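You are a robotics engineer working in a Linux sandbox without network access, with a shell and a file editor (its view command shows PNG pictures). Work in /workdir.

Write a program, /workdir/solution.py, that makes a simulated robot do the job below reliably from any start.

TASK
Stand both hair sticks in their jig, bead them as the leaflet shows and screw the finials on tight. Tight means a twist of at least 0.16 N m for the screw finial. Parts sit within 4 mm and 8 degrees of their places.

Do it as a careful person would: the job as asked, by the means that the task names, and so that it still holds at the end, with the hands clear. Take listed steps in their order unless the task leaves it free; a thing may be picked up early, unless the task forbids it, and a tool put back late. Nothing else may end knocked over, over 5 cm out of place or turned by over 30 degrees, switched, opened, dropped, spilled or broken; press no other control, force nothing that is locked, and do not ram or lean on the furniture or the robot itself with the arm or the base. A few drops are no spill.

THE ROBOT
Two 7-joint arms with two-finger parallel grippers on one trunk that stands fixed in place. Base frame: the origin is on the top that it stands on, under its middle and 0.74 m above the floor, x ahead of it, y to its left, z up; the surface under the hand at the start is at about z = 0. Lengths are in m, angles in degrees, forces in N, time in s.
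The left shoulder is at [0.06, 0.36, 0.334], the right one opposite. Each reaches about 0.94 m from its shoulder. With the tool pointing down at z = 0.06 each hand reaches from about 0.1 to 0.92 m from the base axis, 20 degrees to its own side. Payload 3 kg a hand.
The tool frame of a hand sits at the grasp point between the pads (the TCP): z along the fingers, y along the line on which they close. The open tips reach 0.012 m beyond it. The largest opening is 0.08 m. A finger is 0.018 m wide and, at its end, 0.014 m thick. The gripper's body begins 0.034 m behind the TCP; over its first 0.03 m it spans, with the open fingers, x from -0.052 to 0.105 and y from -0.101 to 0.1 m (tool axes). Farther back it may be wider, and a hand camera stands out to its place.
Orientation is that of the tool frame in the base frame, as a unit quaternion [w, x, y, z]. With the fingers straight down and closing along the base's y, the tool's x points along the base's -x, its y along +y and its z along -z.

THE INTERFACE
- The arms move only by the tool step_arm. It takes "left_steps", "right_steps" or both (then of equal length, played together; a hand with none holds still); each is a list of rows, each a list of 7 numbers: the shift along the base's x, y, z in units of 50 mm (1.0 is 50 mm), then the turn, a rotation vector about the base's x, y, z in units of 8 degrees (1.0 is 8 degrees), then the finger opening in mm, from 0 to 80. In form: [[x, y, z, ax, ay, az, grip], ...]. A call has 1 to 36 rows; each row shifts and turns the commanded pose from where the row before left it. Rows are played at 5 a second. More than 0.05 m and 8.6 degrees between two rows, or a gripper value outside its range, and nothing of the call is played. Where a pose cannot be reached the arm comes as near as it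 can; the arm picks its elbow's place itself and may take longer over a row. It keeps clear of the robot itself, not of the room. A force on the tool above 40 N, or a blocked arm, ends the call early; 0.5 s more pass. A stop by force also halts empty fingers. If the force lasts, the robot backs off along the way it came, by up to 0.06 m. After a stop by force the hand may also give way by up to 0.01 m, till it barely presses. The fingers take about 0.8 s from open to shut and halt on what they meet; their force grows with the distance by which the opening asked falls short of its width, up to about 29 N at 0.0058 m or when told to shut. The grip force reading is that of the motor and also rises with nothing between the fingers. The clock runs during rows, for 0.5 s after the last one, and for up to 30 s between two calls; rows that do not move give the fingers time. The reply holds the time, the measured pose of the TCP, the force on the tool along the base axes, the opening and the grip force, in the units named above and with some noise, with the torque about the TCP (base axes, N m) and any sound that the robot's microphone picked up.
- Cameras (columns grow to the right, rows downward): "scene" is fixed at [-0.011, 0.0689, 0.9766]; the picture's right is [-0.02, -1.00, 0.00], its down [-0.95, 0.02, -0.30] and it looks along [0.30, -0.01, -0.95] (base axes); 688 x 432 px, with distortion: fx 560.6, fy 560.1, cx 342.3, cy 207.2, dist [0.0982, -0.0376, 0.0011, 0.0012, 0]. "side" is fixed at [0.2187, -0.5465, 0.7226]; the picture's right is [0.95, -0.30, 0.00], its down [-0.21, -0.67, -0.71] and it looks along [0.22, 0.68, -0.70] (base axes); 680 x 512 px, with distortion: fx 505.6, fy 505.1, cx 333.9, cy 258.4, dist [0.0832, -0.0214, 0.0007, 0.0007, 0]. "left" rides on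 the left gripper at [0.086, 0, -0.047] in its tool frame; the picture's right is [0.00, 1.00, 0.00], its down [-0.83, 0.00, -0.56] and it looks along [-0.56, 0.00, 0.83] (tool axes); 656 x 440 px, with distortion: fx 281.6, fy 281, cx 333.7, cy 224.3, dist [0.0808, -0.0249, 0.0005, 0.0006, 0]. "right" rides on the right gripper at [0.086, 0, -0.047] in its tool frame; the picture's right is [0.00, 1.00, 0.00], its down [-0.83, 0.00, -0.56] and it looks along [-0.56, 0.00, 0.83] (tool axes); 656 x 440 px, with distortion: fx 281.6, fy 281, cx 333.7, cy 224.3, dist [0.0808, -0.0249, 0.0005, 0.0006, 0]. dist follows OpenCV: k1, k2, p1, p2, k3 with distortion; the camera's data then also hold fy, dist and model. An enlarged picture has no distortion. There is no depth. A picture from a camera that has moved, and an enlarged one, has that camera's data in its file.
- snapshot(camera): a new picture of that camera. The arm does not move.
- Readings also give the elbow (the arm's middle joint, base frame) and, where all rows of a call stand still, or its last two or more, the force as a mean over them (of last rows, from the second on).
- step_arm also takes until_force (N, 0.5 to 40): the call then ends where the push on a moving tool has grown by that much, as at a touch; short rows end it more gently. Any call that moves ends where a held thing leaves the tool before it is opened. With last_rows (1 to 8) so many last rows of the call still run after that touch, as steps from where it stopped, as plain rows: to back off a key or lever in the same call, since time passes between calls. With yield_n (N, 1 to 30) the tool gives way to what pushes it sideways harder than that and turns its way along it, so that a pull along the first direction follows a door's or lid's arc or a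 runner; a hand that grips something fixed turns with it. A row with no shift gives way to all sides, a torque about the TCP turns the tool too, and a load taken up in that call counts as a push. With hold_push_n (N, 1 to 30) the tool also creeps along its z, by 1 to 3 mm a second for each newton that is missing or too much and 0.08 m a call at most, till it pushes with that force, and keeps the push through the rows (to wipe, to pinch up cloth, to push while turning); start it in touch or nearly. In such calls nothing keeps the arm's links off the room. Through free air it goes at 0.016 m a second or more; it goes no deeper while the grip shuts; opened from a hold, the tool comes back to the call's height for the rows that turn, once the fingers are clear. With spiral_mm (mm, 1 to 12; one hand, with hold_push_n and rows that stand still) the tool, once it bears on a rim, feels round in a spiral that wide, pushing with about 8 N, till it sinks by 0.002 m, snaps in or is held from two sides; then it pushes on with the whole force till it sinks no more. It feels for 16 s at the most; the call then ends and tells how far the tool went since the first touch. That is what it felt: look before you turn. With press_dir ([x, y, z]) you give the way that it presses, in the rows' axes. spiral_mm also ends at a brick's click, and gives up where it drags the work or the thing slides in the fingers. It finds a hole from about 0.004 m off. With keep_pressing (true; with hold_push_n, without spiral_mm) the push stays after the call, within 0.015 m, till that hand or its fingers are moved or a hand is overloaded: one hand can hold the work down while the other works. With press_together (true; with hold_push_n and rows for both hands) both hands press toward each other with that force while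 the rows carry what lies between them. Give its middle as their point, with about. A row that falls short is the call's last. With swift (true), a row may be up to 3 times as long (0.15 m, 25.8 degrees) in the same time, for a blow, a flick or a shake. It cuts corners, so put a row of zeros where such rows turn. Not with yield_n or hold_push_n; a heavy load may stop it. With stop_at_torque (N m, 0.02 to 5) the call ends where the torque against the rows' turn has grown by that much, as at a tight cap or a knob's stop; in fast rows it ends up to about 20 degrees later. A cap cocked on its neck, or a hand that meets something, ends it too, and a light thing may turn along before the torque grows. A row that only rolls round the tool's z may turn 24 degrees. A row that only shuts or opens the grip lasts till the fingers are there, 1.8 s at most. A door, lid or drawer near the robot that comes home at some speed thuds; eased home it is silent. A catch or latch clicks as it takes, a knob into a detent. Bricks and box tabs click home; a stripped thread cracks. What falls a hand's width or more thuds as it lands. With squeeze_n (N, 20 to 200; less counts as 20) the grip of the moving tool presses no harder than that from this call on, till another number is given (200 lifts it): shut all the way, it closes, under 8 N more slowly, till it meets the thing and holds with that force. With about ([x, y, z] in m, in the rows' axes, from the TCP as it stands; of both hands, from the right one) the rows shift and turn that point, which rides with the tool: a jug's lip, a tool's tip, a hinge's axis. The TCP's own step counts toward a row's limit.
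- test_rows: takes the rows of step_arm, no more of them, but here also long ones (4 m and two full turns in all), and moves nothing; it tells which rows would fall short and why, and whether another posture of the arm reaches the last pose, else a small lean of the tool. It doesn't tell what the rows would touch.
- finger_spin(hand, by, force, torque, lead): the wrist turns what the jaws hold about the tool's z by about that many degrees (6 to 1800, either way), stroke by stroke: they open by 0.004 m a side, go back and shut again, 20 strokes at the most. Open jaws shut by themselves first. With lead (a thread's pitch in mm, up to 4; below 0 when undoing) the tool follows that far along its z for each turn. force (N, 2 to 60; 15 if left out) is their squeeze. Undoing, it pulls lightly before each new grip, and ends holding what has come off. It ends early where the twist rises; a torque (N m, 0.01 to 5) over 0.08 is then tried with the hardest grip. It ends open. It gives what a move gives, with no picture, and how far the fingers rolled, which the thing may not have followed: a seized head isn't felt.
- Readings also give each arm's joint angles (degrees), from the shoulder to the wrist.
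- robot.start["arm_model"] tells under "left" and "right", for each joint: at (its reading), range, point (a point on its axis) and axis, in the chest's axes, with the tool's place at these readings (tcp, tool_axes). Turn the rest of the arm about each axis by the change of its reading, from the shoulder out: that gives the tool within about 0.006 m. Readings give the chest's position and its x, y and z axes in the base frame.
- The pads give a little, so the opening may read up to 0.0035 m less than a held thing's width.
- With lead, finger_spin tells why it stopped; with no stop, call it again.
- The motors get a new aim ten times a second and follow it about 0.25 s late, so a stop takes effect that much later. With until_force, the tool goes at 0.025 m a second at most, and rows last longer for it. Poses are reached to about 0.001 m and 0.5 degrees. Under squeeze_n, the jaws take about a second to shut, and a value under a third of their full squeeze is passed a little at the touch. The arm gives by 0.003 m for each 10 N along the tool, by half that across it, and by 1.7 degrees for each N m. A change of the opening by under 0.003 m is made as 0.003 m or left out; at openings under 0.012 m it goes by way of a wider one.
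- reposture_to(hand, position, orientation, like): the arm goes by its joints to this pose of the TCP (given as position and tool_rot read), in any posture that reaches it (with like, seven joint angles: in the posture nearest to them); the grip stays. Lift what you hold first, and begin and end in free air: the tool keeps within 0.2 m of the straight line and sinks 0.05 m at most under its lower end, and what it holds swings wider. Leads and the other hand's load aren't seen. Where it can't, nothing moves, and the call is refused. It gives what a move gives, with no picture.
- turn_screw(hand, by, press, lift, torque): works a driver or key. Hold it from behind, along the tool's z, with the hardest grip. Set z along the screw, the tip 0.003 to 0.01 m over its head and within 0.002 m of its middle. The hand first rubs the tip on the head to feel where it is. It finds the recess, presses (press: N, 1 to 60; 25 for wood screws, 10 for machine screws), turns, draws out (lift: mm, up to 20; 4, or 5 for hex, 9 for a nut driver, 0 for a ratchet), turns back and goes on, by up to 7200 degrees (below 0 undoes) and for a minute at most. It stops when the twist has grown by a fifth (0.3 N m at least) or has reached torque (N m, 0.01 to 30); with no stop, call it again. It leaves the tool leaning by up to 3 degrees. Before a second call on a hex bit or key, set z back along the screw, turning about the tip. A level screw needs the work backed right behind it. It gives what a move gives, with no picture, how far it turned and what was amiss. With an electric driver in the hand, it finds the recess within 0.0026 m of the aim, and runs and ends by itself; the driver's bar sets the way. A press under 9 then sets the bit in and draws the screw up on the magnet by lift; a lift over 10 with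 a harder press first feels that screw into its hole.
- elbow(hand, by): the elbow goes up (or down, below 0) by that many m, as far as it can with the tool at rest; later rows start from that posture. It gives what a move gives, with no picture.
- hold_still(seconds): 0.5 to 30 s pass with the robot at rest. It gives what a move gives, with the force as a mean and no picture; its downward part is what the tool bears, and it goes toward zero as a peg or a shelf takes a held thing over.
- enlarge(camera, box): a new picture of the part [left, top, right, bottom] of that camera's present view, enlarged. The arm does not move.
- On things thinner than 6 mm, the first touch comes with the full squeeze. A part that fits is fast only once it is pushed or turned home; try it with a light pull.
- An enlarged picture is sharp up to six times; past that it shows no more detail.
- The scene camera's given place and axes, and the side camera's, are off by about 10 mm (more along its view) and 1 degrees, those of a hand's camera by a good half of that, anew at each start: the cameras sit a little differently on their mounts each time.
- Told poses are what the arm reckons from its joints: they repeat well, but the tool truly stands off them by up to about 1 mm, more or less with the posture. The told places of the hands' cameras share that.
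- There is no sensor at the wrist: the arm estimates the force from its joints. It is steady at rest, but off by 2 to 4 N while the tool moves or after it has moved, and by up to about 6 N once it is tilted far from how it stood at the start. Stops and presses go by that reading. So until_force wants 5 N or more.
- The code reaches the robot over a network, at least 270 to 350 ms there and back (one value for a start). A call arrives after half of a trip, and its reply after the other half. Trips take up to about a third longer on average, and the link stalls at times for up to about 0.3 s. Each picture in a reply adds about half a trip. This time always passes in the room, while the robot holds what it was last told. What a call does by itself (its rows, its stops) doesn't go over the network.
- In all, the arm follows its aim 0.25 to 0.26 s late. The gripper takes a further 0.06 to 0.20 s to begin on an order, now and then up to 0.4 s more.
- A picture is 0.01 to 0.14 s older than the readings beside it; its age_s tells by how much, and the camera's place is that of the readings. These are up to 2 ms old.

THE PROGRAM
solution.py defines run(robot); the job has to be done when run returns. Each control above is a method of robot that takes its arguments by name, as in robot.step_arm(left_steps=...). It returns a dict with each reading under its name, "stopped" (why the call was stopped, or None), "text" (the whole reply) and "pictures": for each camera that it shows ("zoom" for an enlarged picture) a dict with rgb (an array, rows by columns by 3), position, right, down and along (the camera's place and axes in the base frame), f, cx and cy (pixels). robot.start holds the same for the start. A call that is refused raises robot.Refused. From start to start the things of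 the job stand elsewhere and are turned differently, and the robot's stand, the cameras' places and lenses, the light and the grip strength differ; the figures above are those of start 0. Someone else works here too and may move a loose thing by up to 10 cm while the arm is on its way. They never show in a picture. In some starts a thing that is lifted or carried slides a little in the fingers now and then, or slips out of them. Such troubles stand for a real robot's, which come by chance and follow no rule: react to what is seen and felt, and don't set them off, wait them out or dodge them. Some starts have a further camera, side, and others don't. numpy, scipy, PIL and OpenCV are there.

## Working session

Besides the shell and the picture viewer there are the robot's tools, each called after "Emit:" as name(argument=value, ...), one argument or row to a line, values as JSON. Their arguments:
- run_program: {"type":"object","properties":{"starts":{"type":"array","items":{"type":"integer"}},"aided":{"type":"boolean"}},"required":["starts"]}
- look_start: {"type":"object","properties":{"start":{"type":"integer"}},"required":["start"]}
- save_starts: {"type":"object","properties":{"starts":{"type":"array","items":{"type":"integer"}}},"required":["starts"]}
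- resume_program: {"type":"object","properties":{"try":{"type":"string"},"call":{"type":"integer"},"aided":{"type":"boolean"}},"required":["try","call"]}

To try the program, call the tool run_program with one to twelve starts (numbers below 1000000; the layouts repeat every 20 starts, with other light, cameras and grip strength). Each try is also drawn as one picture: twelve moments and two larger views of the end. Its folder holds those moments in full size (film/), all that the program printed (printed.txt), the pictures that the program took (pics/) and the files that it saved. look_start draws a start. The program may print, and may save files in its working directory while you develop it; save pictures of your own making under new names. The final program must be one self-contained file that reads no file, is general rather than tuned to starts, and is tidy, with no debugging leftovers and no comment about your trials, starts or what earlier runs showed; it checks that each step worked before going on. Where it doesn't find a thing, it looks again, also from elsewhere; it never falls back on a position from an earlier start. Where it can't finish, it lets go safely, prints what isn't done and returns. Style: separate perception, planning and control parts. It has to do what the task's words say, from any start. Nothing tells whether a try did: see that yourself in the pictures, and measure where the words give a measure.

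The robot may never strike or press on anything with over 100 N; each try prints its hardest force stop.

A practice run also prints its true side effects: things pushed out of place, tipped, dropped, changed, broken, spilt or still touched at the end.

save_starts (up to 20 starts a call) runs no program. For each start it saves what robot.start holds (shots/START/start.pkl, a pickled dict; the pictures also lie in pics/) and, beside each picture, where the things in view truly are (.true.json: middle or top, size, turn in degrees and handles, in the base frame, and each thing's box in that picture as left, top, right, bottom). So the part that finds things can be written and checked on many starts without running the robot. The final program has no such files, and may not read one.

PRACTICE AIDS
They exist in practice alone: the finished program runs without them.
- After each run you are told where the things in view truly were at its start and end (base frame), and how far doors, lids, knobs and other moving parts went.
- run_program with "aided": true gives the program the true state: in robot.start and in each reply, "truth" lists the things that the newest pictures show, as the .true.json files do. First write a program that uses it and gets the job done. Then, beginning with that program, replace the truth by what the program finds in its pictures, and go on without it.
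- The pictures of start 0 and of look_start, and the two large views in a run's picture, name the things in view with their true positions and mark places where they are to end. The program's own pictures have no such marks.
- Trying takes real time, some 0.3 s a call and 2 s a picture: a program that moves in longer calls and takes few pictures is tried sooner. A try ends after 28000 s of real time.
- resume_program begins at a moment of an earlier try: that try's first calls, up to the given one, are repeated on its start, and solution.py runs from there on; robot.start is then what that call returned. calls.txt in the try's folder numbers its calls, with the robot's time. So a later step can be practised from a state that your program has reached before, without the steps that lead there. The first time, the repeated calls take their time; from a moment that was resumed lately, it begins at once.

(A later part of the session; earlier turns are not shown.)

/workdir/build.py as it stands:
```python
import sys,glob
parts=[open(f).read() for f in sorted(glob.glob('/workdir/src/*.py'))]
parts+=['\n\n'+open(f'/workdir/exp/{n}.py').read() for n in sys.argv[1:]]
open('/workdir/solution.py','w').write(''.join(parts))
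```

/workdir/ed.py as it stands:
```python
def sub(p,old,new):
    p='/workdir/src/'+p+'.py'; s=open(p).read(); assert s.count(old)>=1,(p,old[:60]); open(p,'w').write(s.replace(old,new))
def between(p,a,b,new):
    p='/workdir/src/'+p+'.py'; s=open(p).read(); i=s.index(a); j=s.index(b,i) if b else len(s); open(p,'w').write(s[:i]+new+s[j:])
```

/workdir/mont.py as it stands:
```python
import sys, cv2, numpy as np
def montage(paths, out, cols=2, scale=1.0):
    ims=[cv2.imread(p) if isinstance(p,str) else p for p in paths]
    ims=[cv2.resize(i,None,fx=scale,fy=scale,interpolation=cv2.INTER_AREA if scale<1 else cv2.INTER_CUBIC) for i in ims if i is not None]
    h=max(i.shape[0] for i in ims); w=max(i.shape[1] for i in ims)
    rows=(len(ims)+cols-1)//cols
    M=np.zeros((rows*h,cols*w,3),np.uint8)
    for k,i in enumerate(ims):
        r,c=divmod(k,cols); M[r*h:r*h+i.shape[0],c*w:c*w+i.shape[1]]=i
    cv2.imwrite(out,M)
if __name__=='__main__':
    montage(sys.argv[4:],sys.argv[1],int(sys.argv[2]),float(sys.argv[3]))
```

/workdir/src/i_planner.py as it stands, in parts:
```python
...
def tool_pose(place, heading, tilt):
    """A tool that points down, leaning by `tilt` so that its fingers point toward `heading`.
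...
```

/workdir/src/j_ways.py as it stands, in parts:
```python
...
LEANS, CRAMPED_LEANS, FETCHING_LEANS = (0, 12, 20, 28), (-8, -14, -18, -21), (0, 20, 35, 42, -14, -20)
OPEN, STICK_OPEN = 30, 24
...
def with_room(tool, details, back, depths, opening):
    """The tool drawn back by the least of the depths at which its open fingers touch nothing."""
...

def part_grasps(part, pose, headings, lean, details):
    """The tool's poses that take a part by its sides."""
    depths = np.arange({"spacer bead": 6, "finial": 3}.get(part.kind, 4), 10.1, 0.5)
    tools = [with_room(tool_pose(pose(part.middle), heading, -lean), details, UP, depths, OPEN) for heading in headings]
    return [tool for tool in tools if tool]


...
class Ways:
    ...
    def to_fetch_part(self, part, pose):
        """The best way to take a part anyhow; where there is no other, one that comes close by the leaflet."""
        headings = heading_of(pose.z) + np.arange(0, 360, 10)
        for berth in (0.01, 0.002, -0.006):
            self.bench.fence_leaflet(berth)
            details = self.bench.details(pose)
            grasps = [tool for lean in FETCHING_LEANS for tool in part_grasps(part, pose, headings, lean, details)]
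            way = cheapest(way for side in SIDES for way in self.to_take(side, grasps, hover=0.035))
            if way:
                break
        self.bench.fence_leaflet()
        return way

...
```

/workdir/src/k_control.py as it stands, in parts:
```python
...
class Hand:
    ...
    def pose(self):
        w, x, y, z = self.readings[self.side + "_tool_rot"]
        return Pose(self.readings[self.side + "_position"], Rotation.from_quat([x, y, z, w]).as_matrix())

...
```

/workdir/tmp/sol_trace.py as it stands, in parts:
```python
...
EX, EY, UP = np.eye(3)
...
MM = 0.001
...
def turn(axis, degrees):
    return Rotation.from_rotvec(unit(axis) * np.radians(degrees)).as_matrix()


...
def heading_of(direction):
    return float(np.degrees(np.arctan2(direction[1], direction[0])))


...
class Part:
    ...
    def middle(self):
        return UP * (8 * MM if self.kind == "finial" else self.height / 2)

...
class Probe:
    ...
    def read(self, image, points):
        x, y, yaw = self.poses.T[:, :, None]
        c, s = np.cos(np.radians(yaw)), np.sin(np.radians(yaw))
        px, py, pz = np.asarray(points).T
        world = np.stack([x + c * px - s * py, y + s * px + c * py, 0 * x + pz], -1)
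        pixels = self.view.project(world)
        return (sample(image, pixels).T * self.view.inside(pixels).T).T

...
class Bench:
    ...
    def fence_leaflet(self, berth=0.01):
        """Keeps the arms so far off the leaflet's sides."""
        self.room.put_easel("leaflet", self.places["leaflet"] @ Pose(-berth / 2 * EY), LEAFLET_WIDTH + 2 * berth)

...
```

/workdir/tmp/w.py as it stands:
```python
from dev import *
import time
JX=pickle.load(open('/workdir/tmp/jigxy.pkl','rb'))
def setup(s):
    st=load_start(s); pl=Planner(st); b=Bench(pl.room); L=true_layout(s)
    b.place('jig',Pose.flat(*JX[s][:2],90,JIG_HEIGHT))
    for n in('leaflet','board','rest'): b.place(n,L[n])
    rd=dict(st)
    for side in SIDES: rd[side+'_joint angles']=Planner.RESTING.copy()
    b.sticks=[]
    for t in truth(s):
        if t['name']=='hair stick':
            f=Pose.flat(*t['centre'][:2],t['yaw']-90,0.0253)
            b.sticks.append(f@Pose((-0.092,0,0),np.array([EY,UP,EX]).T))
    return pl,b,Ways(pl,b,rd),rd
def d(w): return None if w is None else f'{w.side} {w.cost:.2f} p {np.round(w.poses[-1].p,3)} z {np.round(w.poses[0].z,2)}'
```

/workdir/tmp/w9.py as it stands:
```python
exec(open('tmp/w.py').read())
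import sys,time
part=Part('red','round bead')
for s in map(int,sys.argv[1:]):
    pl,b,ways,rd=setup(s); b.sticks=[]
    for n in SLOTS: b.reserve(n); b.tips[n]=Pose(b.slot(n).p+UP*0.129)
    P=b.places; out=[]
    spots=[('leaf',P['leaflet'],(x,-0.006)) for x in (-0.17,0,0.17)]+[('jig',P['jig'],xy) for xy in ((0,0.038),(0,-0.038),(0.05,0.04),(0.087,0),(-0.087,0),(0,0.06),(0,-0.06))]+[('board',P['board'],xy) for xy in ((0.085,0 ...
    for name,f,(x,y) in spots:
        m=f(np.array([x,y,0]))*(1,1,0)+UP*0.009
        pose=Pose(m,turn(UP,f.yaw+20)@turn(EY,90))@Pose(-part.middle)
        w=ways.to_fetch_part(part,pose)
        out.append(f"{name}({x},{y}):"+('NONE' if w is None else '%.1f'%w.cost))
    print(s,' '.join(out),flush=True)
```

```bash
cd /workdir && cat src/i_planner.py src/h_arm.py
```

```text
BARRED = 100.0
HEADINGS = range(0, 360, 30)


def tool_pose(place, heading, tilt):
    """A tool that points down, leaning by `tilt` so that its fingers point toward `heading`.

    Its camera is on the side opposite the heading: below the palm at a positive tilt and above
    it at a negative one. The fingers close level and across the heading.
    """
    return Pose(place, turn(UP, heading) @ turn(EY, -tilt) @ np.diag([-1.0, 1.0, -1.0]))


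def finger_balls(opening):
    reach = opening * MM / 2
    return np.array([(0, side * (reach + out), z, 0.012) for side in (-1, 1)
                     for out, z in ((0.006, 0.001), (0.015, -0.022))])


@dataclass
class Choice:
    """An arm's posture at the start of a stretch of work, and what speaks against it."""
    cost: float
    joints: np.ndarray


class Planner:
    """Picks postures and joint paths that keep off the room, the other arm and the joint limits."""

    RESTING = np.array([0.0, -40.0, 0.0, 115.0, 0.0, 105.0, 0.0])
    ALOOF = 0.018  # the robot does not come nearer to itself

    def __init__(self, start):
        chest = Pose(start["chest position"], orthonormal(start["chest axes"]))
        self.arms = {side: ArmModel(start["arm_model"][side], chest) for side in SIDES}
        self.room = Room()
        self.random = np.random.default_rng(0)
        self.shunned = {side: [] for side in SIDES}

    def other_balls(self, side, other_joints):
        """The balls of the other arm, in one posture or in several."""
        centres, radii, _ = self.arms[OTHER[side]].balls(other_joints, finger_balls(60))
        return centres.reshape(-1, 3), np.tile(radii, len(centres))

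    def sees(self, side, tool, points, other_joints):
        """Whether a hand's camera has a free line of sight to all the points."""
        eye = (tool @ TOLD_MOUNT).p
        lines = np.concatenate([np.linspace(point + 0.06 * unit(eye - point), eye, 30) for point in points])
        others, radii = self.other_balls(side, other_joints)
        return self.room.distance(lines).min() > 0 and (cdist(lines, others) - radii).min() > 0

    def clearance(self, side, joints, other_joints, load=NO_LOAD):
        """For each posture: how far the arm is from the room's things and from the rest of the robot."""
        centres, radii, link = self.arms[side].balls(joints, load)
        moving, root, tip = link >= 2, link <= 1, link >= 4
        tip[np.flatnonzero(tip)[:3]] = False
        own = np.linalg.norm(centres[:, tip, None] - centres[:, None, root], axis=-1) - radii[tip, None] - radii[root]
        others, other_radii = self.other_balls(side, other_joints)
        apart = cdist(centres[:, moving].reshape(-1, 3), others).reshape(len(centres), -1, len(others))
        robot = np.minimum(own.min((1, 2)), (apart - radii[moving, None] - other_radii).min((1, 2)))
        return np.minimum((self.room.distance(centres[:, moving]) - radii[moving]).min(1), robot - self.ALOOF)

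    def strain(self, side, joints, other_joints):
        """What speaks against each posture: nearness to limits, to full stretch and to things."""
        arm = self.arms[side]
        margins = np.minimum(joints - arm.low, arm.high - joints)
        margins[:, 3] = np.minimum(margins[:, 3], joints[:, 3] - 30)
        gaps = self.clearance(side, joints, other_joints)
        strain = (np.clip(1 - margins / 28, 0, None) ** 2).sum(1) * 2 + 3 * np.clip(1 - gaps / 0.03, 0, None) ** 2
        return strain + BARRED * ((margins.min(1) < 2) | (gaps < 2 * MM))

    def oddness(self, side, joints):
        """What speaks against twisted postures, a wrist bent over and postures that gave trouble."""
        twisted = 0.5 * (joints[:, 2] / 90) ** 2 + 0.25 * (joints[:, 4] / 90) ** 2
        shunned = sum(3.0 * (abs(joints - posture).max(1) < 25) for posture in self.shunned[side])
        return twisted + 4 * np.clip((20 - joints[:, 5]) / 20, 0, 1) + shunned

    def rate(self, side, options, joints, other_joints):
        """For each of several equally long lists of poses: the best way for an arm to follow it."""
        arm, seeds = self.arms[side], max(14, 100 // len(options))
        places = np.array([[pose.p for pose in option] for option in options])
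        rots = np.array([[pose.rot for pose in option] for option in options])
        best = [Choice(BARRED * 9, self.RESTING) for _ in options]
        index = np.repeat(np.arange(len(options)), seeds)
        tried = self.random.normal(self.RESTING, (60, 35, 55, 25, 55, 35, 90), (len(index), 7))
        tried[::seeds] = joints
        for spread in (30, 15, 0):
            first, good = arm.solve(places[index, 0], rots[index, 0], np.clip(tried, arm.low, arm.high), keep=4)
            index, first = index[good], arm.untwisted(first[good])
            if not len(index):
                break
            later, strain = first, self.strain(side, first, other_joints)
            for k in range(1, places.shape[1]):
                later, good = arm.solve(places[index, k], rots[index, k], later, rounds=12, keep=2.5)
                strain = np.maximum(strain, self.strain(side, later, other_joints) + BARRED * ~good)
            travel = abs(first - joints) @ (1, 1, 1, 1, 1, 1, 0.4) / 900
            for k, cost, posture in zip(index, strain + travel + self.oddness(side, first), first):
                if cost < best[k].cost:
                    best[k] = Choice(float(cost), posture)
            index = np.repeat(np.unique(index), seeds)
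            tried = np.array([best[k].joints for k in index]) + self.random.normal(0, spread, (len(index), 7))
        return best

    def path(self, side, start, goal, other_joints, load, direct=True):
        """Postures to pass on straight joint moves from start to goal, or None."""
        arm = self.arms[side]
        gaps = partial(self.clearance, side, other_joints=other_joints, load=load)
        ends = gaps(np.array([start, goal])) - 3 * MM

        def free(a, b, room=0.025):
            postures = np.linspace(a, b, int(abs(b - a).max() / 3) + 2)
            away = abs(postures[:, None] - [start, goal]).max(-1)
            return np.all(gaps(postures) >= np.minimum(room, (ends + away * MM / 3).min(1)))

        if direct and free(start, goal):
            return [goal]
        for spread, count in ((12, 1), (25, 1), (20, 2), (40, 2)):
            shares = np.arange(1, count + 1)[:, None] / (count + 1)
            vias = start + shares * (goal - start) + self.random.normal(0, spread, (300, count, 7))
            vias += self.random.uniform(0, 0.8, (300, 1, 1)) * (self.RESTING - vias) * (0, 1, 1, 1, 1, 1, 0)
            vias = np.clip(vias, arm.low + 4, arm.high - 4)
            roomy = gaps(vias.reshape(-1, 7)).reshape(-1, count).min(1) > 0.03
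            routes = [np.r_[[start], via, [goal]] for via in vias[roomy]]
            routes.sort(key=lambda route: np.linalg.norm(np.diff(route, axis=0), axis=1).sum())
            for route in routes[:60]:
                if all(map(free, route, route[1:])):
                    return list(route[1:])
        return self.explore(arm, start, goal, partial(free, room=0.015))

    def explore(self, arm, start, goal, free):
        """A winding path, from two trees of free moves that grow toward each other, or None."""
        trees = [[start]], [[goal]]
        for k in range(3000):
            aim = self.random.normal((start + goal + self.RESTING) / 3, 50)
            aim, branches = np.clip(aim, arm.low + 4, arm.high - 4), []
            for tree, stride in zip(trees[::1 - k % 2 * 2], (self.random.uniform(5, 40), 360)):
                branch = tree[np.argmin(cdist([aim], [branch[-1] for branch in tree]))]
                aim = branch[-1] + (aim - branch[-1]) * min(1, stride / (np.linalg.norm(aim - branch[-1]) + 1e-9))
                if not free(branch[-1], aim):
                    break
                tree.append(branch + [aim])
                branches.append(tree[-1])
            else:
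                out, back = branches[::1 - k % 2 * 2]
                return shortened(out + back[-2::-1], free)[1:]
        return None


def shortened(route, free):
    """A route without the postures that it can do without."""
    if len(route) < 3:
        return route
    ahead = next((k for k in range(len(route) - 1, 1, -1) if free(route[0], route[k])), 1)
    return [route[0]] + shortened(route[ahead:], free)


# ======================================================================================
# Planning: the arms' kinematics and the room they may use
# ======================================================================================

# Balls (x, y, z, radius in the tool frame) that cover the wrist, the palm, its rear box and the camera.
HAND_BALLS = MM * np.array(
    [(0, 0, z, 48) for z in (-225, -195, -165, -140)] + [(0, 62, -132, 32), (0, -85, -112, 20)]
    + [(0, y, -86, 28) for y in np.linspace(-76, 76, 7)]
    + [(x, y, -46, 12) for x in (-8, 8) for y in np.linspace(-90, 90, 14)]
    + [(-43, y, z, 11.5) for y in (-7, 7) for z in (-53, -72)]
    + [(55, 0, -84, 12), (94.5, -11, -66, 19.5), (94.5, 11, -66, 19.5)])
# Balls that cover an arm's base, with the wider berth that the robot gives it.
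BASE_BALLS = MM * np.array([(0, 0, z, 88) for z in (10, 45, 80, 115, 145)]
                           + [(0, 0, 190, 80), (0, 0, 240, 62), (-40, -45, 0, 75), (-40, 45, 0, 75), (-70, 0, 30, 90)])
ARM_FEET = np.array([(0.04, 0.36, 0), (0.04, -0.36, 0)])
NO_LOAD = np.zeros((0, 4))


class ArmModel:
    """Kinematics of one arm, for many joint vectors (degrees) at once."""

    def __init__(self, model, chest):
        self.home = np.array(model["at"], float)
        self.low, self.high = np.array(model["range"], float).T
        self.points = chest(model["point"])
        self.axes = unit(np.array(model["axis"], float) @ chest.rot.T)
        self.home_tool = chest @ Pose(model["tcp"], orthonormal(model["tool_axes"]))
        self.cross = np.array([np.cross(np.eye(3), axis) for axis in self.axes])

    def links(self, joints):
        """Rotation and shift of each of the seven links, from the model's own posture."""
        angles = np.radians(np.atleast_2d(joints) - self.home)[:, :, None, None]
        spins = np.eye(3) + np.sin(angles) * self.cross + (1 - np.cos(angles)) * (self.cross @ self.cross)
        offsets = self.points - np.einsum("nkij,kj->nki", spins, self.points)
        rots, shifts = [spins[:, 0]], [offsets[:, 0]]
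        for k in range(1, 7):
            shifts.append(shifts[-1] + np.einsum("nij,nj->ni", rots[-1], offsets[:, k]))
            rots.append(rots[-1] @ spins[:, k])
        return np.stack(rots, 1), np.stack(shifts, 1)

    def tools(self, joints):
        rots, shifts = self.links(joints)
        return shifts[:, 6] + rots[:, 6] @ self.home_tool.p, rots[:, 6] @ self.home_tool.rot

    def tool(self, joints):
        place, rot = self.tools(joints)
        return Pose(place[0], rot[0])

    def hops(self, start, goal):
        """Postures on a straight joint move, so near to each other that the tool swings out little."""
        if np.all(abs(goal - start) <= (50, 40, 50, 50, 70, 70, 130)):
            places = self.tools(np.linspace(start, goal, 9))[0]
            swing = np.linalg.norm(places - np.linspace(places[0], places[-1], 9), axis=1).max()
            if swing < 0.08 and places[:, 2].min() > places[[0, -1], 2].min() - 0.03:
                return [goal]
        return self.hops(start, (start + goal) / 2) + self.hops((start + goal) / 2, goal)

    def solve(self, place, rot, seeds, rounds=40, keep=1.0):
        """Joints near each seed that put the tool at a pose, and which of them get there."""
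        joints = np.array(np.atleast_2d(seeds), float)
        low, high = self.low + keep, self.high - keep
        for _ in range(rounds):
            rots, shifts = self.links(joints)
            now = shifts[:, 6] + rots[:, 6] @ self.home_tool.p
            spin = Rotation.from_matrix(rot @ (rots[:, 6] @ self.home_tool.rot).transpose(0, 2, 1))
            error = np.concatenate([place - now, 0.3 * spin.as_rotvec()], 1)
            miss = np.linalg.norm(error, axis=1)
            if miss.max() < 1e-4:
                break
            axes = np.einsum("nkij,kj->nki", rots, self.axes)
            arms = now[:, None] - shifts - np.einsum("nkij,kj->nki", rots, self.points)
            jacobian = np.concatenate([np.cross(axes, arms), 0.3 * axes], 2)
            for _ in range(2):
                gram = jacobian.transpose(0, 2, 1) @ jacobian + (1e-5 + 0.02 * miss)[:, None, None] * np.eye(6)
                step = (jacobian @ np.linalg.solve(gram, error[:, :, None]))[:, :, 0]
                stuck = ((joints <= low) & (step < 0)) | ((joints >= high) & (step > 0))
                jacobian = jacobian * ~stuck[:, :, None]
            step = np.degrees(step)
            step *= np.minimum(1, 30 / (abs(step).max(1, keepdims=True) + 1e-9))
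            joints = np.clip(joints + step, low, high)
        return joints, miss < 5e-4

    def untwisted(self, joints):
        """The same postures, each with the less twisted of the two settings that its shoulder can have."""
        other = joints.copy()
        other[:, :3] = wrap(joints[:, :3] * (1, -1, 1) + (180, 0, 180))
        better = abs(other[:, [0, 2]]).sum(1) < abs(joints[:, [0, 2]]).sum(1)
        return np.where((better & np.all((self.low + 4 < other) & (other < self.high - 4), 1))[:, None], other, joints)

    @cached_property
    def body(self):
        """Balls that cover the arm: the link (-1 for the base), centre and radius of each."""
        shoulder, elbow, wrist = self.points[[1, 3, 4]]
        upper = shoulder + 0.316 * unit(self.points[2] - shoulder)
        lower = elbow + (wrist - elbow) - self.axes[4] * ((wrist - elbow) @ self.axes[4])
        foot = shoulder * (1, 1, 0)
        balls = [(-1, foot + (x, y, z), radius) for x, y, z, radius in BASE_BALLS]
        balls += [(1, shoulder + side * self.axes[1], 0.068) for side in (-0.065, 0, 0.065)]
        balls += [(2, shoulder + share * (upper - shoulder), 0.07) for share in (0.3, 0.55, 0.8)]
        balls += [(2, elbow + side * self.axes[3], 0.065) for side in (-0.055, 0, 0.055)]
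        balls += [(4, lower + share * (wrist - lower), 0.068) for share in (0.2, 0.4, 0.6, 0.8)]
        balls += [(4, wrist + side * self.axes[5], 0.058) for side in (-0.065, 0, 0.065)]
        balls += [(6, self.home_tool(ball[:3]), ball[3]) for ball in HAND_BALLS]
        return tuple(np.array(column) for column in zip(*balls))

    def balls(self, joints, load=NO_LOAD):
        """Centres and radii of the arm's balls and of those that ride in the tool's frame."""
        link, centre, radius = self.body
        link = np.r_[link, np.full(len(load), 6)]
        centre = np.r_[centre, self.home_tool(load[:, :3])]
        rots, shifts = self.links(joints)
        moved = np.einsum("nkij,kj->nki", rots[:, link], centre) + shifts[:, link]
        return np.where(link[:, None] < 0, centre, moved), np.r_[radius, load[:, 3]], link


class Room:
    """What the arms keep clear of: convex solids, each given by its faces."""

    def __init__(self):
        self.solids = {}
        self.put_box("table", Pose(), (-2, -2, -1), (2, 2, 0))
        self.put_box("mast foot", Pose(), (-0.06, -0.06, 0), (0.06, 0.06, 0.08))
        self.put_box("mast plate", Pose(), (-0.14, -0.04, 0), (0.085, 0.04, 0.13))
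        self.put_box("mast", Pose(), (-0.17, -0.045, 0), (0.0, 0.045, 1.0))

    def put_box(self, name, pose, low, high):
        normals = np.r_[pose.rot.T, -pose.rot.T]
        self.solids[name] = normals, normals @ pose.p + np.r_[high, -np.array(low, float)]

    def put_easel(self, name, pose, width):
        """A card that leans back from its front foot line, which runs along the pose's x."""
        self.put_box(name, pose, (-width / 2, 0, 0), (width / 2, LEAFLET_DEPTH, LEAFLET_HEIGHT))
        normals, offsets = self.solids[name]
        face = pose.rot @ turn(EX, -LEAFLET_LEAN) @ -EY
        self.solids[name] = np.r_[normals, [face]], np.r_[offsets, face @ pose.p]

    def without(self, *names):
        room = copy.copy(self)
        room.solids = {name: solid for name, solid in self.solids.items() if name not in names}
        return room

    def distance(self, points):
        return np.min([(points @ normals.T - offsets).max(-1) for normals, offsets in self.solids.values()], 0)
```

```bash
cd /workdir && cat src/l_scout.py && ls exp && cat exp/e12.py exp/trace.py
```

```text
# ======================================================================================
# Control: looking round
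# ======================================================================================

class Scout:
    """Moves the hands to look at things, and enters what they see in the bench."""

    def __init__(self, robot, hands, ways):
        self.robot, self.hands, self.ways, self.bench = robot, hands, ways, ways.bench
        self.fixed = [name for name in robot.start["pictures"] if name not in SIDES]

    def park(self, side):
        """Parks an arm; the other one goes first where it is in the way."""
        try:
            self.hands[side].park()
        except NoWay:
            self.hands[OTHER[side]].park()
            self.hands[side].park()

    def start(self, way, opening=None):
        """Parks the other arm and brings a way's own to its first pose."""
        if way is None:
            raise Trouble("neither arm can reach there")
        self.park(OTHER[way.side])
        hand = self.hands[way.side]
        if opening:
            hand.open_to(opening)
        try:
            hand.go(way)
        except NoWay:
            hand.shun_way()
            hand.park()
            hand.go(self.ways.best(way.side, [way.poses]))
        return hand

    def fixed_views(self):
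        return [View(self.robot.snapshot(camera=name)["pictures"][name]) for name in self.fixed]

    def overviews(self):
        """Lists of views of the whole table, each from other places than the last."""
        for side in SIDES:
            self.park(side)
        yield [hand.eye.look() for hand in self.hands.values()]
        yield self.fixed_views()
        for y in (0.0, 0.35, -0.25, 0.7):
            way = self.ways.to_look(np.array([0.33, y, 0.0]), 0.5, (90, 75))
            if way:
                yield [self.start(way).eye.look()] + self.fixed_views()

    def survey(self, names):
        """Finds the larger things, first in the hands' views. The board and the rest lie round the jig."""
        scores = dict.fromkeys(names, 0.0)
        for views in self.overviews():
            for name in [name for name in names if scores[name] < SURE]:
                jig = self.bench.places.get("jig") if name in ("board", "rest") else None
                if name in ("board", "rest") and jig is None:
                    continue
                for score, flat in (hit for view in views for hit in search(view, name, jig and jig.p, 0.42)):
                    if score > max(scores[name], SURE * (name == "jig")):
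                        scores[name] = score
                        self.bench.place(name, level_jig(flat) if name == "jig" else flat)
            if min(scores.values()) >= SURE:
                return
        missing = [name for name in names if name != "rest" and name not in self.bench.places]
        if missing:
            raise Trouble("cannot find the " + " or the ".join(missing))

    def measure_jig(self):
        for elevations in ((70, 56), (90, 45), (62, 80)):
            way = self.ways.to_look(self.bench.places["jig"].p, 0.22, elevations, apart=0.1)
            hand = self.start(way)
            for _, flat in search(hand.eye.look(), "jig", self.bench.places["jig"].p)[:1]:
                self.bench.place("jig", level_jig(flat))
            jig = self.bench.places["jig"]
            fit = find_jig(hand.look_twice(way, (jig(JIG_SHAPE.points), 20 * MM))[0], jig)
            if fit.support > 0.75:
                return self.bench.place("jig", fit.pose)
        raise Trouble("cannot make out the jig")

    def tour(self, firsts, distance, elevations):
        """Looks at the table round the given points, then all round the jig. Yields area, way and view."""
        jig = self.bench.places["jig"].p * (1, 1, 0)
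        firsts = [point * (1, 1, 0) for point in firsts]
        tiles = [jig + (x, y, 0) for y in (0.0, 0.22, -0.22, 0.42, -0.42) for x in (0.08, -0.12, 0.26)]
        for area in firsts + sorted(tiles, key=lambda tile: np.linalg.norm(tile - firsts[0])):
            way = self.ways.to_look(area, distance, elevations)
            if way:
                yield area, way, self.start(way).eye.look()

    def find_sticks(self, *firsts):
        """Finds at least one lying stick."""
        for area, _, view in self.tour(firsts, 0.3, (90, 70)):
            for _, rest in search(view, "rest", area, 0.2)[:1]:
                self.bench.place("rest", rest)
            sticks = filter(None, map(self.measure_stick, stick_candidates(view, area)[:3]))
            sticks = list(itertools.islice(sticks, len(SLOTS) - len(self.bench.tips)))
            for stick in sticks:
                self.bench.lay_stick(stick)
            if sticks:
                return
        raise Trouble("cannot find a stick")

    def measure_stick(self, flat):
        """A lying stick's pose from two close views, best from right over it and along it, or None."""
        look = partial(self.ways.to_look, flat.p, 0.25, (90, 75, 60))
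        way = look(apart=0.05, headings=(flat.yaw, flat.yaw + 180)) or look()
        if way:
            views, = self.start(way).look_twice(way, (stick_ends(laid_stick(flat)), 18 * MM))
            fit = find_lying_stick(views, flat)
            if fit.support > 0.66:
                return grounded(fit.pose, STICK_SHAPE, 0.0, (views[0].pose.p + views[1].pose.p) / 2)
        return None

    def read_board(self):
        """Finds the bead board and what stands on its pegs."""
        for elevations in ((62, 54), (75,), (48, 68)):
            board = self.bench.places["board"]
            way = self.ways.to_look(board.p, 0.27, elevations)
            found = way and search(self.start(way).eye.look(), "board", board.p, 0.2)
            if not found:
                self.survey(["board"])
                continue
            self.bench.place("board", found[0][1])
            if found[0][1].gap(board)[0] < 0.04:
                pegs = found[0][1](PEGS)
                views, = self.hands[way.side].look_twice(way, (pegs, 22 * MM))
                found = [identify(views, Pose(peg)) for peg in pegs]
                self.bench.parts = [(part, fit.pose) for part, fit in filter(None, found)]
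                return
        raise Trouble("cannot make out the bead board")

    def find_stray(self, part):
        """Finds a part that lies anywhere on the table."""
        for area, way, view in self.tour([*self.bench.drops[:2], self.bench.places["board"].p], 0.32, (68, 55)):
            spots = stray_candidates(view, part, self.bench.resting_spots(area))
            for spot in [spot for spot in spots if self.bench.in_sight(spot, view.pose.p)][:5]:
                fit = find_stray_part([self.hands[way.side].eye.zoom(spot, 16 * MM)], part, spot)
                if fit.support > 0.7:
                    pose = self.measure_stray(part, fit.pose, view.pose.p)
                    if pose:
                        return self.bench.parts.insert(0, (part, pose))
                    break

    def measure_stray(self, part, rough, eye):
        """A stray part's pose from two close views, or None."""
        shape, height = PART_SHAPES[part.kind], self.bench.ground(rough(part.middle)[None])[0]
        middle = grounded(rough, shape, height, eye)(part.middle)
        for elevations in ((62, 72), (48, 85)):
            way = self.ways.to_look(middle, 0.21, elevations, apart=0.1)
            if way:
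                views, = self.start(way).look_twice(way, (middle, 18 * MM))
                fit = find_stray_part(views, part, middle)
                if fit.support > 0.72:
                    return grounded(fit.pose, shape, height, (views[0].pose.p + views[1].pose.p) / 2)
        return None

    def find_part(self, part):
        """The pose of a loose part."""
        for look in (None, self.read_board, partial(self.find_stray, part)):
            if look:
                look()
            for known, pose in self.bench.parts:
                if known == part:
                    return pose
        raise Trouble(f"cannot find a {part}")

    def study(self, points):
        """Two close views from the side of some points over the jig."""
        way = self.ways.to_look(points.mean(0), 0.22, (35, 50), apart=0.09)
        return self.start(way).look_twice(way, (points, 16 * MM))[0]

    def stands(self, name, look=None):
        """Whether a stick stands on the bottom of a slot; `look` gives views of some points."""
        self.bench.reserve(name)
        stood = self.bench.slot(name).shifted(-UP * SLOT_DEPTH)
        fit = find_standing_stick((look or self.study)(stood(np.outer((SLOT_DEPTH, STICK_LENGTH), UP))), stood)
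        if fit.support < 0.45 or abs(fit.pose.p[2] - stood.p[2]) > 7 * MM:
            self.bench.vacate(name)
            return False
        self.bench.set_tip(name, fit.pose(UP * STICK_LENGTH))
        return True

    def bears(self, name, part, look=None):
        """Whether a part sits next above a stick's beads; `look` gives views of some points."""
        seat = self.bench.seat(name)
        if find_seated_part((look or self.study)(seat(part.middle)[None]), part, seat).support < 0.55:
            return False
        if part is FINIAL:
            self.bench.reserve(name, 0.018)
        else:
            self.bench.beads[name].append(part)
        return True

    def lifted(self, hand, name, height):
        """Whether a stick's top bead has come up by a height with the hand over it, rather than plainly stayed."""
        bead = self.bench.beads[name][-1]
        feet = [self.bench.seat(name).shifted(UP * (rise - bead.height)) for rise in (0, height)]
        view = hand.eye.zoom([foot.p for foot in feet], 25 * MM)
        stayed, risen = (find_part([view], bead, foot, (3, 3, 2)).support for foot in feet)
        return stayed < max(risen, 0.4)


def level_jig(flat):
    return Pose.flat(*flat.p[:2], flat.yaw % 180, JIG_HEIGHT)
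base.py
e1.py
e10.py
e11.py
e12.py
e2.py
e3.py
e4.py
e5.py
e6.py
e7.py
e8.py
e9.py
rec.py
trace.py
def _setup(robot,side):
    class P: arms={'left':None,'right':None}
    globals()['Eye']=lambda *a: None
    rd={}; rd.update(robot.hold_still(seconds=0.5))
    h=Hand(robot,side,rd,P); h.grip=30
    return h,rd
def run(robot):
    h,rd=_setup(robot,'left'); c0=np.array([0.2845,-0.0612,0.2003]); true=np.array([0.285,-0.06,0])
    def tr():
        t=robot.snapshot(camera='left')['truth']
        f=[x for x in t if x['name']=='screw finial' and abs(x['centre'][1]+0.06)<0.015 and x['centre'][2]>0.15]
        return (np.array(f[0]['centre'])-true)*(1,1,0)
    rot=turn_onto(h.pose.z,-UP)@h.pose.rot
    class W: poses=[0]*11
    rng=np.random.default_rng(1)
    def top(): h.rise(0.03); h.reach(Pose(c0+UP*0.03,rot),swing=15,swift=True)
    h.reach(Pose(c0+UP*0.03,rot))
    for k in range(18):
        e=np.r_[rng.uniform(-1.4,1.4,2),0]*MM if k else np.array([0.7,1.9,0])*MM; c=c0+e
        if k:
            s=Screwing(h,W,Pose(c0,rot),c0); th=np.radians(k*100); aside=np.array([np.cos(th),np.sin(th),0])*5.5*MM
            h.descend(Pose(c0+tr(),rot))
            for a in (0,90): s.move(a,aside=aside); h.set_grip(20.5); h.set_grip(30)
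            top()
        s=Screwing(h,W,Pose(c,rot),c); out=[]
        for n in range(5):
            off=tr(); out.append(tuple(np.round(off[:2]*1000).astype(int).tolist()))
            lean=off-e
            if np.linalg.norm(lean)<2*MM or n==4: break
            s.surround(c+lean); top()
        print(k,'e',np.round(e[:2]*1000,1),out)
import pickle as _pk, sys as _sys, time as _time, traceback as _tb
_LOG=open('trace.txt','w'); _DATA=[]; _ST={'t':0.,'n':0}
def _log(*a): print(f"[{_ST['n']:3d} {_ST['t']:6.1f}]",*a,file=_LOG,flush=True)
def _f(p): return '('+' '.join(f'{v*1000:.1f}' for v in p)+')'
class _Rec:
    def __init__(s,r): s._r=r; s.start=r.start; s.Refused=r.Refused
    def __getattr__(s,n):
        f=getattr(s._r,n)
        def g(**kw):
            _ST['n']+=1
            try: out=f(**kw)
            except s.Refused as e: _ST['n']-=1; _log('REFUSED',n,e,kw.get('like'),kw.get('position')); raise
            _ST['t']=out.get('time',_ST['t'])
            if n in('step_arm','reposture_to'):
                side=kw.get('hand') or ('left' if 'left_steps' in kw else 'right')
                extra=[l[:160] for l in out['text'].split('\n') if not l.startswith(('left_','right_','chest','time','left joints','right joints'))]
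                who=[f.name for f in _tb.extract_stack()[:-1] if f.name not in('call','play','glide','reach','rise','go','start','g','w','hop','travel','_att2','attempt')][-2:]
                _log(' .',side[0],n[:4],'/'.join(who),_f(out[side+'_position']),'g%.1f'%(out[side+'_grip_width']*1000),'F',out[side+'_wrist_force'],'Mz',out[side+'_moment'][2],'gf',out[side+'_grasp_force'],*(['j',np.round(out[side+'_joint angles']).astype(int).tolist()] if n[0]=='r' else []),*extra)
            if out.get('truth'): _ST['truth']=out['truth']; _DATA.append(('truth',_ST['n'],out['truth']))
            return out
        return g
_placed=Eye.placed
def _pl(self,picture):
    v=_placed(self,picture); v.n=_ST['n']; _DATA.append(('view',v.n,self.hand.side,(v.pose.p,v.pose.rot),(v.tool.p,v.tool.rot),v.boxes)); return v
Eye.placed=_pl
def _desc(r):
    if isinstance(r,Fit): return f'sup {r.support:.2f} p {_f(r.pose.p)} z {np.round(r.pose.z,3)} yaw {r.pose.yaw:.1f}'
    if isinstance(r,Way): return f'way {r.side} cost {r.cost:.2f} n {len(r.poses)} p {_f(r.poses[0].p)} z {np.round(r.poses[0].z,2)} j {np.round(r.joints)}'
    if isinstance(r,Pose): return _f(r.p)+f' yaw {r.yaw:.1f}'
    if isinstance(r,(tuple,list)): return '; '.join(_desc(x) for x in r[:5])
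    if isinstance(r,View): return f'#{getattr(r,"n","?")}'
    if isinstance(r,float): return f'{r:.3f}'
    return str(r)
def _watch(owner,name,show=True):
    f=getattr(owner,name) if isinstance(owner,type) else owner[name]
    def w(*a,**k):
        t=_time.process_time(); r=f(*a,**k)
        views=[v.n for x in a for v in (x if isinstance(x,list) else [x]) if isinstance(v,View) and hasattr(v,'n')]
        tags=[str(x) for x in a if isinstance(x,(str,Part))]
        poses=[(x.p,x.rot) for x in a if isinstance(x,Pose)]
        if isinstance(r,Fit): _DATA.append(('fit',_ST['n'],name,views,tags,poses,(r.pose.p,r.pose.rot),r.support))
        if show and _sys._getframe(1).f_code.co_name not in('identify','<listcomp>','find_held_part','find_part','find_slot','find_rod_tip','find_hanging_stick','find_part_again','find_seated_part','find_standing_stick','find_stick_again','to_tighten','to_take_part','to_take_for_standing','<genexpr>'): _log(name,*tags,views or '',_desc(r),f'{_time.process_time()-t:.1f}s')
        return r
    setattr(owner,name,w) if isinstance(owner,type) else owner.__setitem__(name,w)
for _n in [n for n in list(globals()) if n.startswith('find') or n=='search']: _watch(globals(),_n)
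for _n in [n for n in vars(Ways) if n.startswith('to_') and n!='to_take']: _watch(Ways,_n)
_watch(Eye,'settle_mount'); _watch(Screwing,'let_go')
_rb=Scout.read_board
def _rb2(self): _rb(self); _log('board',[str(p) for p,_ in self.bench.parts])
Scout.read_board=_rb2
_print=print
def print(*a,**k):
    if 'file' in k: return _print(*a,**k)
    _print(f"[{_ST['n']} {_ST['t']:.0f}s]",*a,**k); _log('PRINT',*a)
_att=Job.attempt
def _att2(self,step): _log('=====',step.title); return _att(self,step)
Job.attempt=_att2
_run=run
def run(robot):
    t=_time.time()
    try: _run(_Rec(robot))
    finally: _pk.dump(_DATA,open('data.pkl','wb')); _print(f'real {_time.time()-t:.0f}s cpu {_time.process_time():.0f}s')
```

```bash
cd /workdir && cat src/k_control.py
```

```text
# ======================================================================================
# Control: one hand's moves, grip and camera
# ======================================================================================

class Trouble(Exception):
    """A step that did not work."""


class Refusal(Trouble):
    """A call that the robot did not carry out."""


class NoWay(Trouble):
    """A posture that an arm cannot get to from where it is."""


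@dataclass
class Cargo:
    """What a hand holds: the thing's pose in the tool's frame, and the tool's pose as it took it."""
    held: Pose
    grasp: Pose
    width: float
    hull: np.ndarray


class Hand:
    """Moves one arm. All hands share one dict of the newest readings."""

    def __init__(self, robot, side, readings, planner):
        self.robot, self.side, self.readings, self.planner = robot, side, readings, planner
        self.arm = planner.arms[side]
        self.grip = 80.0
        self.cargo, self.load = None, NO_LOAD
        self.aim, self.way = self.pose, None
        self.carried_to = None
        self.eye = Eye(robot, self)

    @property
    def pose(self):
        w, x, y, z = self.readings[self.side + "_tool_rot"]
        return Pose(self.readings[self.side + "_position"], Rotation.from_quat([x, y, z, w]).as_matrix())

    @property
    def joints(self):
        return np.array(self.readings[self.side + "_joint angles"], float)

    @property
    def other_joints(self):
        return np.array(self.readings[OTHER[self.side] + "_joint angles"], float)

    @property
    def opening(self):
        return self.readings[self.side + "_grip_width"] / MM

    @property
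    def twist(self):
        """The torque against a clockwise turn about the vertical, in N m."""
        return float(self.readings[self.side + "_moment"][2])

    @property
    def parked(self):
        return abs(self.joints - Planner.RESTING).max() < 8

    def call(self, method, **arguments):
        try:
            reply = getattr(self.robot, method)(**arguments)
        except self.robot.Refused as refusal:
            raise Refusal(f"{method} was refused: {refusal}") from None
        self.readings.update(reply)
        if self.cargo:
            self.carried_to = (self.pose @ self.cargo.held).p
            if "left the tool" in (reply["stopped"] or ""):
                self.aim = self.pose
                self.lose_cargo()
        return reply

    def play(self, rows, **options):
        return self.call("step_arm", **{self.side + "_steps": rows}, **options)

    def row(self, shift=(0, 0, 0), spin=(0, 0, 0)):
        return [*(float(v) / 0.05 for v in shift), *(float(np.degrees(v)) / 8 for v in spin), float(self.grip)]

    def rows(self, targets, stride=0.03, swing=7.5):
        """Rows from the present aim through the targets, none longer than the stride and the swing."""
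        rows = []
        for start, target in zip([self.aim, *targets], targets):
            distance, angle = start.gap(target)
            count = int(max(1, np.ceil(distance / stride - 1e-6), np.ceil(angle / swing - 1e-6)))
            rows += [self.row((target.p - start.p) / count, rotvec(target.rot @ start.rot.T) / count)] * count
        return rows

    def glide(self, *targets, stride=0.03, swing=7.5, rest=1, **options):
        """Moves along straight lines. Returns why the move stopped early, or None."""
        rows = self.rows(targets, stride, swing) + [self.row()] * rest
        for first in range(0, len(rows), 36):
            stopped = self.play(rows[first:first + 36], **options)["stopped"]
            if stopped:
                self.aim = self.pose
                return stopped
        self.aim = targets[-1]
        distance, angle = self.pose.gap(self.aim)
        if distance > 6 * MM or angle > 3:
            self.aim = self.pose
            return "it fell short"
        return None

    def reach(self, *targets, **options):
        stopped = self.glide(*targets, **options)
        if stopped:
            raise Trouble(f"the {self.side} hand did not get there: {stopped}")

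    def rise(self, height, **options):
        self.reach(self.aim.shifted(UP * height), **options)

    def descend(self, tool):
        """Brings the open fingers down round a thing, feeling for what may be in the way."""
        stages = [tool.shifted(UP * height * MM) for height in (25, 6, 4, 2.5, 1.2, 0)]
        stopped = self.glide(*stages, stride=0.005, until_force=8)
        if stopped and self.pose.gap(tool)[0] > 2.5 * MM:
            raise Trouble(f"the {self.side} fingers met something on their way down")

    def withdraw(self):
        """Takes the open fingers away from the work: back along the tool, then up."""
        away = self.aim.shifted(-0.035 * self.aim.z)
        self.reach(away, away.shifted(UP * 0.05), stride=0.015, rest=2)

    def set_grip(self, opening, squeeze=200):
        self.grip = opening
        self.play([self.row()] * 2, squeeze_n=squeeze)
        if abs(self.opening - opening) > 3.5 if opening else self.readings[self.side + "_grasp_force"] < 20:
            self.play([self.row()] * 4)

    def open_to(self, opening):
        if self.cargo:
            raise Trouble(f"the {self.side} hand still holds something")
        if abs(self.opening - opening) > 3:
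            self.set_grip(opening)

    def take(self, thing, shape, least, most):
        """Shuts the fingers on a thing of the given pose and shape, which is within the given widths between them."""
        grasp = self.pose
        self.set_grip(0)
        if self.opening * MM > most + 1.5 * MM:
            self.play([self.row()] * 4)
        if self.opening * MM > most + 2.5 * MM:
            raise Trouble(f"the {self.side} fingers shut on something else")
        self.cargo = Cargo(grasp.inverse() @ thing, grasp, least, shape.hull)
        self.check_cargo()

    def check_cargo(self):
        if self.opening * MM < max(self.cargo.width - 5.5 * MM, 1 * MM):
            self.lose_cargo()

    def lose_cargo(self):
        self.cargo, self.load = None, NO_LOAD
        raise Trouble(f"the {self.side} hand is empty")

    def release(self, opening=30):
        self.cargo, self.load = None, NO_LOAD
        self.set_grip(opening)

    def travel(self, joints, target=None):
        """Goes through free air to a posture; where the robot refuses a move, by another way."""
        target, load = target or self.arm.tool(joints), np.r_[finger_balls(self.opening), self.load]
        for refusals in range(7):
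            vias = self.planner.path(self.side, self.joints, joints, self.other_joints, load, direct=refusals % 2 == 0)
            if vias is None:
                break
            for hop in [hop for last, via in zip([self.joints, *vias], vias) for hop in self.arm.hops(last, via)]:
                pose = target if np.allclose(hop, joints) else self.arm.tool(hop)
                try:
                    self.hop(hop, pose)
                except Refusal:
                    if refusals % 2:
                        self.glide(*map(self.arm.tool, np.linspace(self.joints, hop, 8)[1:-1]), pose)
                    break
            else:
                return
        distance, angle = self.pose.gap(target)
        if distance > 3 * MM or angle > 2:
            raise NoWay(f"the {self.side} arm finds no way there")

    def hop(self, joints, pose):
        x, y, z, w = Rotation.from_matrix(pose.rot).as_quat().tolist()
        stopped = self.call("reposture_to", hand=self.side, position=pose.p.tolist(),
                            orientation=[w, x, y, z], like=joints.tolist())["stopped"]
        self.aim = pose
        if stopped or self.pose.gap(pose)[0] > 0.01:
            self.aim = self.pose
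            raise Trouble(f"the {self.side} arm was stopped on its way: {stopped}")
        if self.cargo:
            self.check_cargo()

    def go(self, way):
        """Travels to the first pose of a planned way, and comes to rest there."""
        if way is None:
            raise Trouble(f"the {self.side} arm cannot reach there")
        self.way = way
        self.travel(way.joints, way.poses[0])
        self.play([self.row()])

    def shun_way(self):
        """Makes later plans prefer other postures than the one last gone to."""
        if self.way:
            self.planner.shunned[self.side].append(self.way.joints)

    def forget(self):
        self.planner.shunned[self.side], self.carried_to = [], None

    def park(self):
        if not self.parked:
            self.travel(Planner.RESTING)
        self.way = None

    def calibrate(self):
        """Finds where the camera sits on the hand, by looking at the empty fingers."""
        self.set_grip(24)
        self.eye.find_pads()
        sightings = self.eye.study_pads()
        self.set_grip(80)
        self.eye.settle_mount(sightings + self.eye.study_pads())

    def look_twice(self, way, *regions):
        """Enlarged pictures of each region (points, margin), from the first two poses of a way."""
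        poses = sorted(way.poses[:2], key=lambda pose: pose.gap(self.aim)[0])
        pictures = []
        for pose in poses:
            if pose.gap(self.aim)[0] > 1 * MM:
                self.reach(pose, rest=2)
            pictures.append([self.eye.zoom(*region) for region in regions])
        return [list(views) for views in zip(*pictures)]
```

```bash
cd /workdir && cp -r src tmp/src_034 && python3 - <<'E'
exec(open('ed.py').read())
sub('j_ways','''def part_grasps(part, pose, headings, lean, details):
    """The tool's poses that take a part by its sides."""
    depths = np.arange({"spacer bead": 6, "finial": 3}.get(part.kind, 4), 10.1, 0.5)
    tools = [with_room(tool_pose(pose(part.middle), heading, -lean), details, UP, depths, OPEN) for heading in headings]
    return [tool for tool in tools if tool]
''','''def part_grasps(part, pose, headings, lean, details, beyond=0.0):
    """The tool's poses that take a part by its sides, so far beyond its middle."""
    depths = np.arange({"spacer bead": 6, "finial": 3}.get(part.kind, 4), 10.1, 0.5)
    tools = [tool_pose(pose(part.middle) + beyond * turn(UP, heading) @ EX, heading, -lean) for heading in headings]
    return list(filter(None, (with_room(tool, details, UP, depths, OPEN) for tool in tools)))
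''')
sub('j_ways','''        """The best way to take a part anyhow; where there is no other, one that comes close by the leaflet."""
        headings = heading_of(pose.z) + np.arange(0, 360, 10)
        for berth in (0.01, 0.002, -0.006):
            self.bench.fence_leaflet(berth)
            details = self.bench.details(pose)
            grasps = [tool for lean in FETCHING_LEANS for tool in part_grasps(part, pose, headings, lean, details)]
''','''        """The best way to take a part anyhow; if need be off its middle, or close by the leaflet."""
        headings = heading_of(pose.z) + np.arange(0, 360, 10)
        for berth, beyond in itertools.product((0.01, 0.002, -0.006), (0, -4 * MM, 4 * MM)):
            self.bench.fence_leaflet(berth)
            details = self.bench.details(pose)
            grasps = [tool for lean in FETCHING_LEANS
                      for tool in part_grasps(part, pose, headings, lean, details, beyond)]
''')
E
python3 build.py trace; cat dev.py | head -30; time python3 - 0 5 12 < tmp/w9.py
```

```text
import glob, os, pickle, cv2, numpy as np
_ns=globals()
for f in sorted(glob.glob('/workdir/src/*.py')):
    exec(compile(open(f).read(),f,'exec'),_ns)
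from mont import montage
def bgr(rgb): return cv2.cvtColor(np.ascontiguousarray(rgb),cv2.COLOR_RGB2BGR)
def load_start(s): return pickle.load(open(f'/workdir/shots/{s}/start.pkl','rb'))
np.set_printoptions(precision=4,suppress=True,linewidth=160)
import json
def truth(s):
    T={}
    for f in glob.glob(f'/workdir/shots/{s}/pics/*.true.json'):
        for t in json.load(open(f))['things']: T[(t['name'],tuple(t['centre']))]=t
    return list(T.values())
def true_layout(s):
    T=truth(s); out={}
    st=[t for t in T if t['name']=='hair stick']
    yaw=st[0]['yaw']-90; c=np.mean([t['centre'] for t in st],0)
    out['rest']=Pose.flat(c[0],c[1],yaw)@Pose((-0.0165,0,0))
    f=[t for t in T if t['name']=='screw finial']; b=[t for t in T if t['name']=='barrel bead']
    yaw=b[0]['yaw']; P=[t['centre'] for t in T if t['name']=='round bead']
    c=np.mean(P,0)+turn(UP,yaw)@np.array([0.0125,0,0]); out['board']=Pose.flat(c[0],c[1],yaw)
    l=[t for t in T if t['name']=='leaflet'][0]; out['leaflet']=Pose.flat(l['centre'][0],l['centre'][1],l['yaw'])@Pose((0,-.0965,0))
    return out
0 leaf(-0.17,-0.006):2.2 leaf(0,-0.006):1.4 leaf(0.17,-0.006):1.0 jig(0,0.038):NONE jig(0,-0.038):NONE jig(0.05,0.04):NONE jig(0.087,0):NONE jig(-0.087,0):NONE jig(0,0.06):2.3 jig(0,-0.06):1.5 board(0.085,0):2.0 board(-0.085,0):2.4 board(0,0.105):0.7 board(0,-0.105):2.2
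5 leaf(-0.17,-0.006):1.1 leaf(0,-0.006):3.0 leaf(0.17,-0.006):3.7 jig(0,0.038):NONE jig(0,-0.038):NONE jig(0.05,0.04):NONE jig(0.087,0):NONE jig(-0.087,0):NONE jig(0,0.06):NONE jig(0,-0.06):2.4 board(0.085,0):1.1 board(-0.085,0):NONE board(0,0.105):1.3 board(0,-0.105):2.3
12 leaf(-0.17,-0.006):1.3 leaf(0,-0.006):1.6 leaf(0.17,-0.006):1.4 jig(0,0.038):NONE jig(0,-0.038):NONE jig(0.05,0.04):NONE jig(0.087,0):NONE jig(-0.087,0):NONE jig(0,0.06):NONE jig(0,-0.06):1.4 board(0.085,0):1.3 board(-0.085,0):NONE board(0,0.105):0.7 board(0,-0.105):NONE
real	4m49.660s
user	4m42.683s
sys	0m3.344s
```

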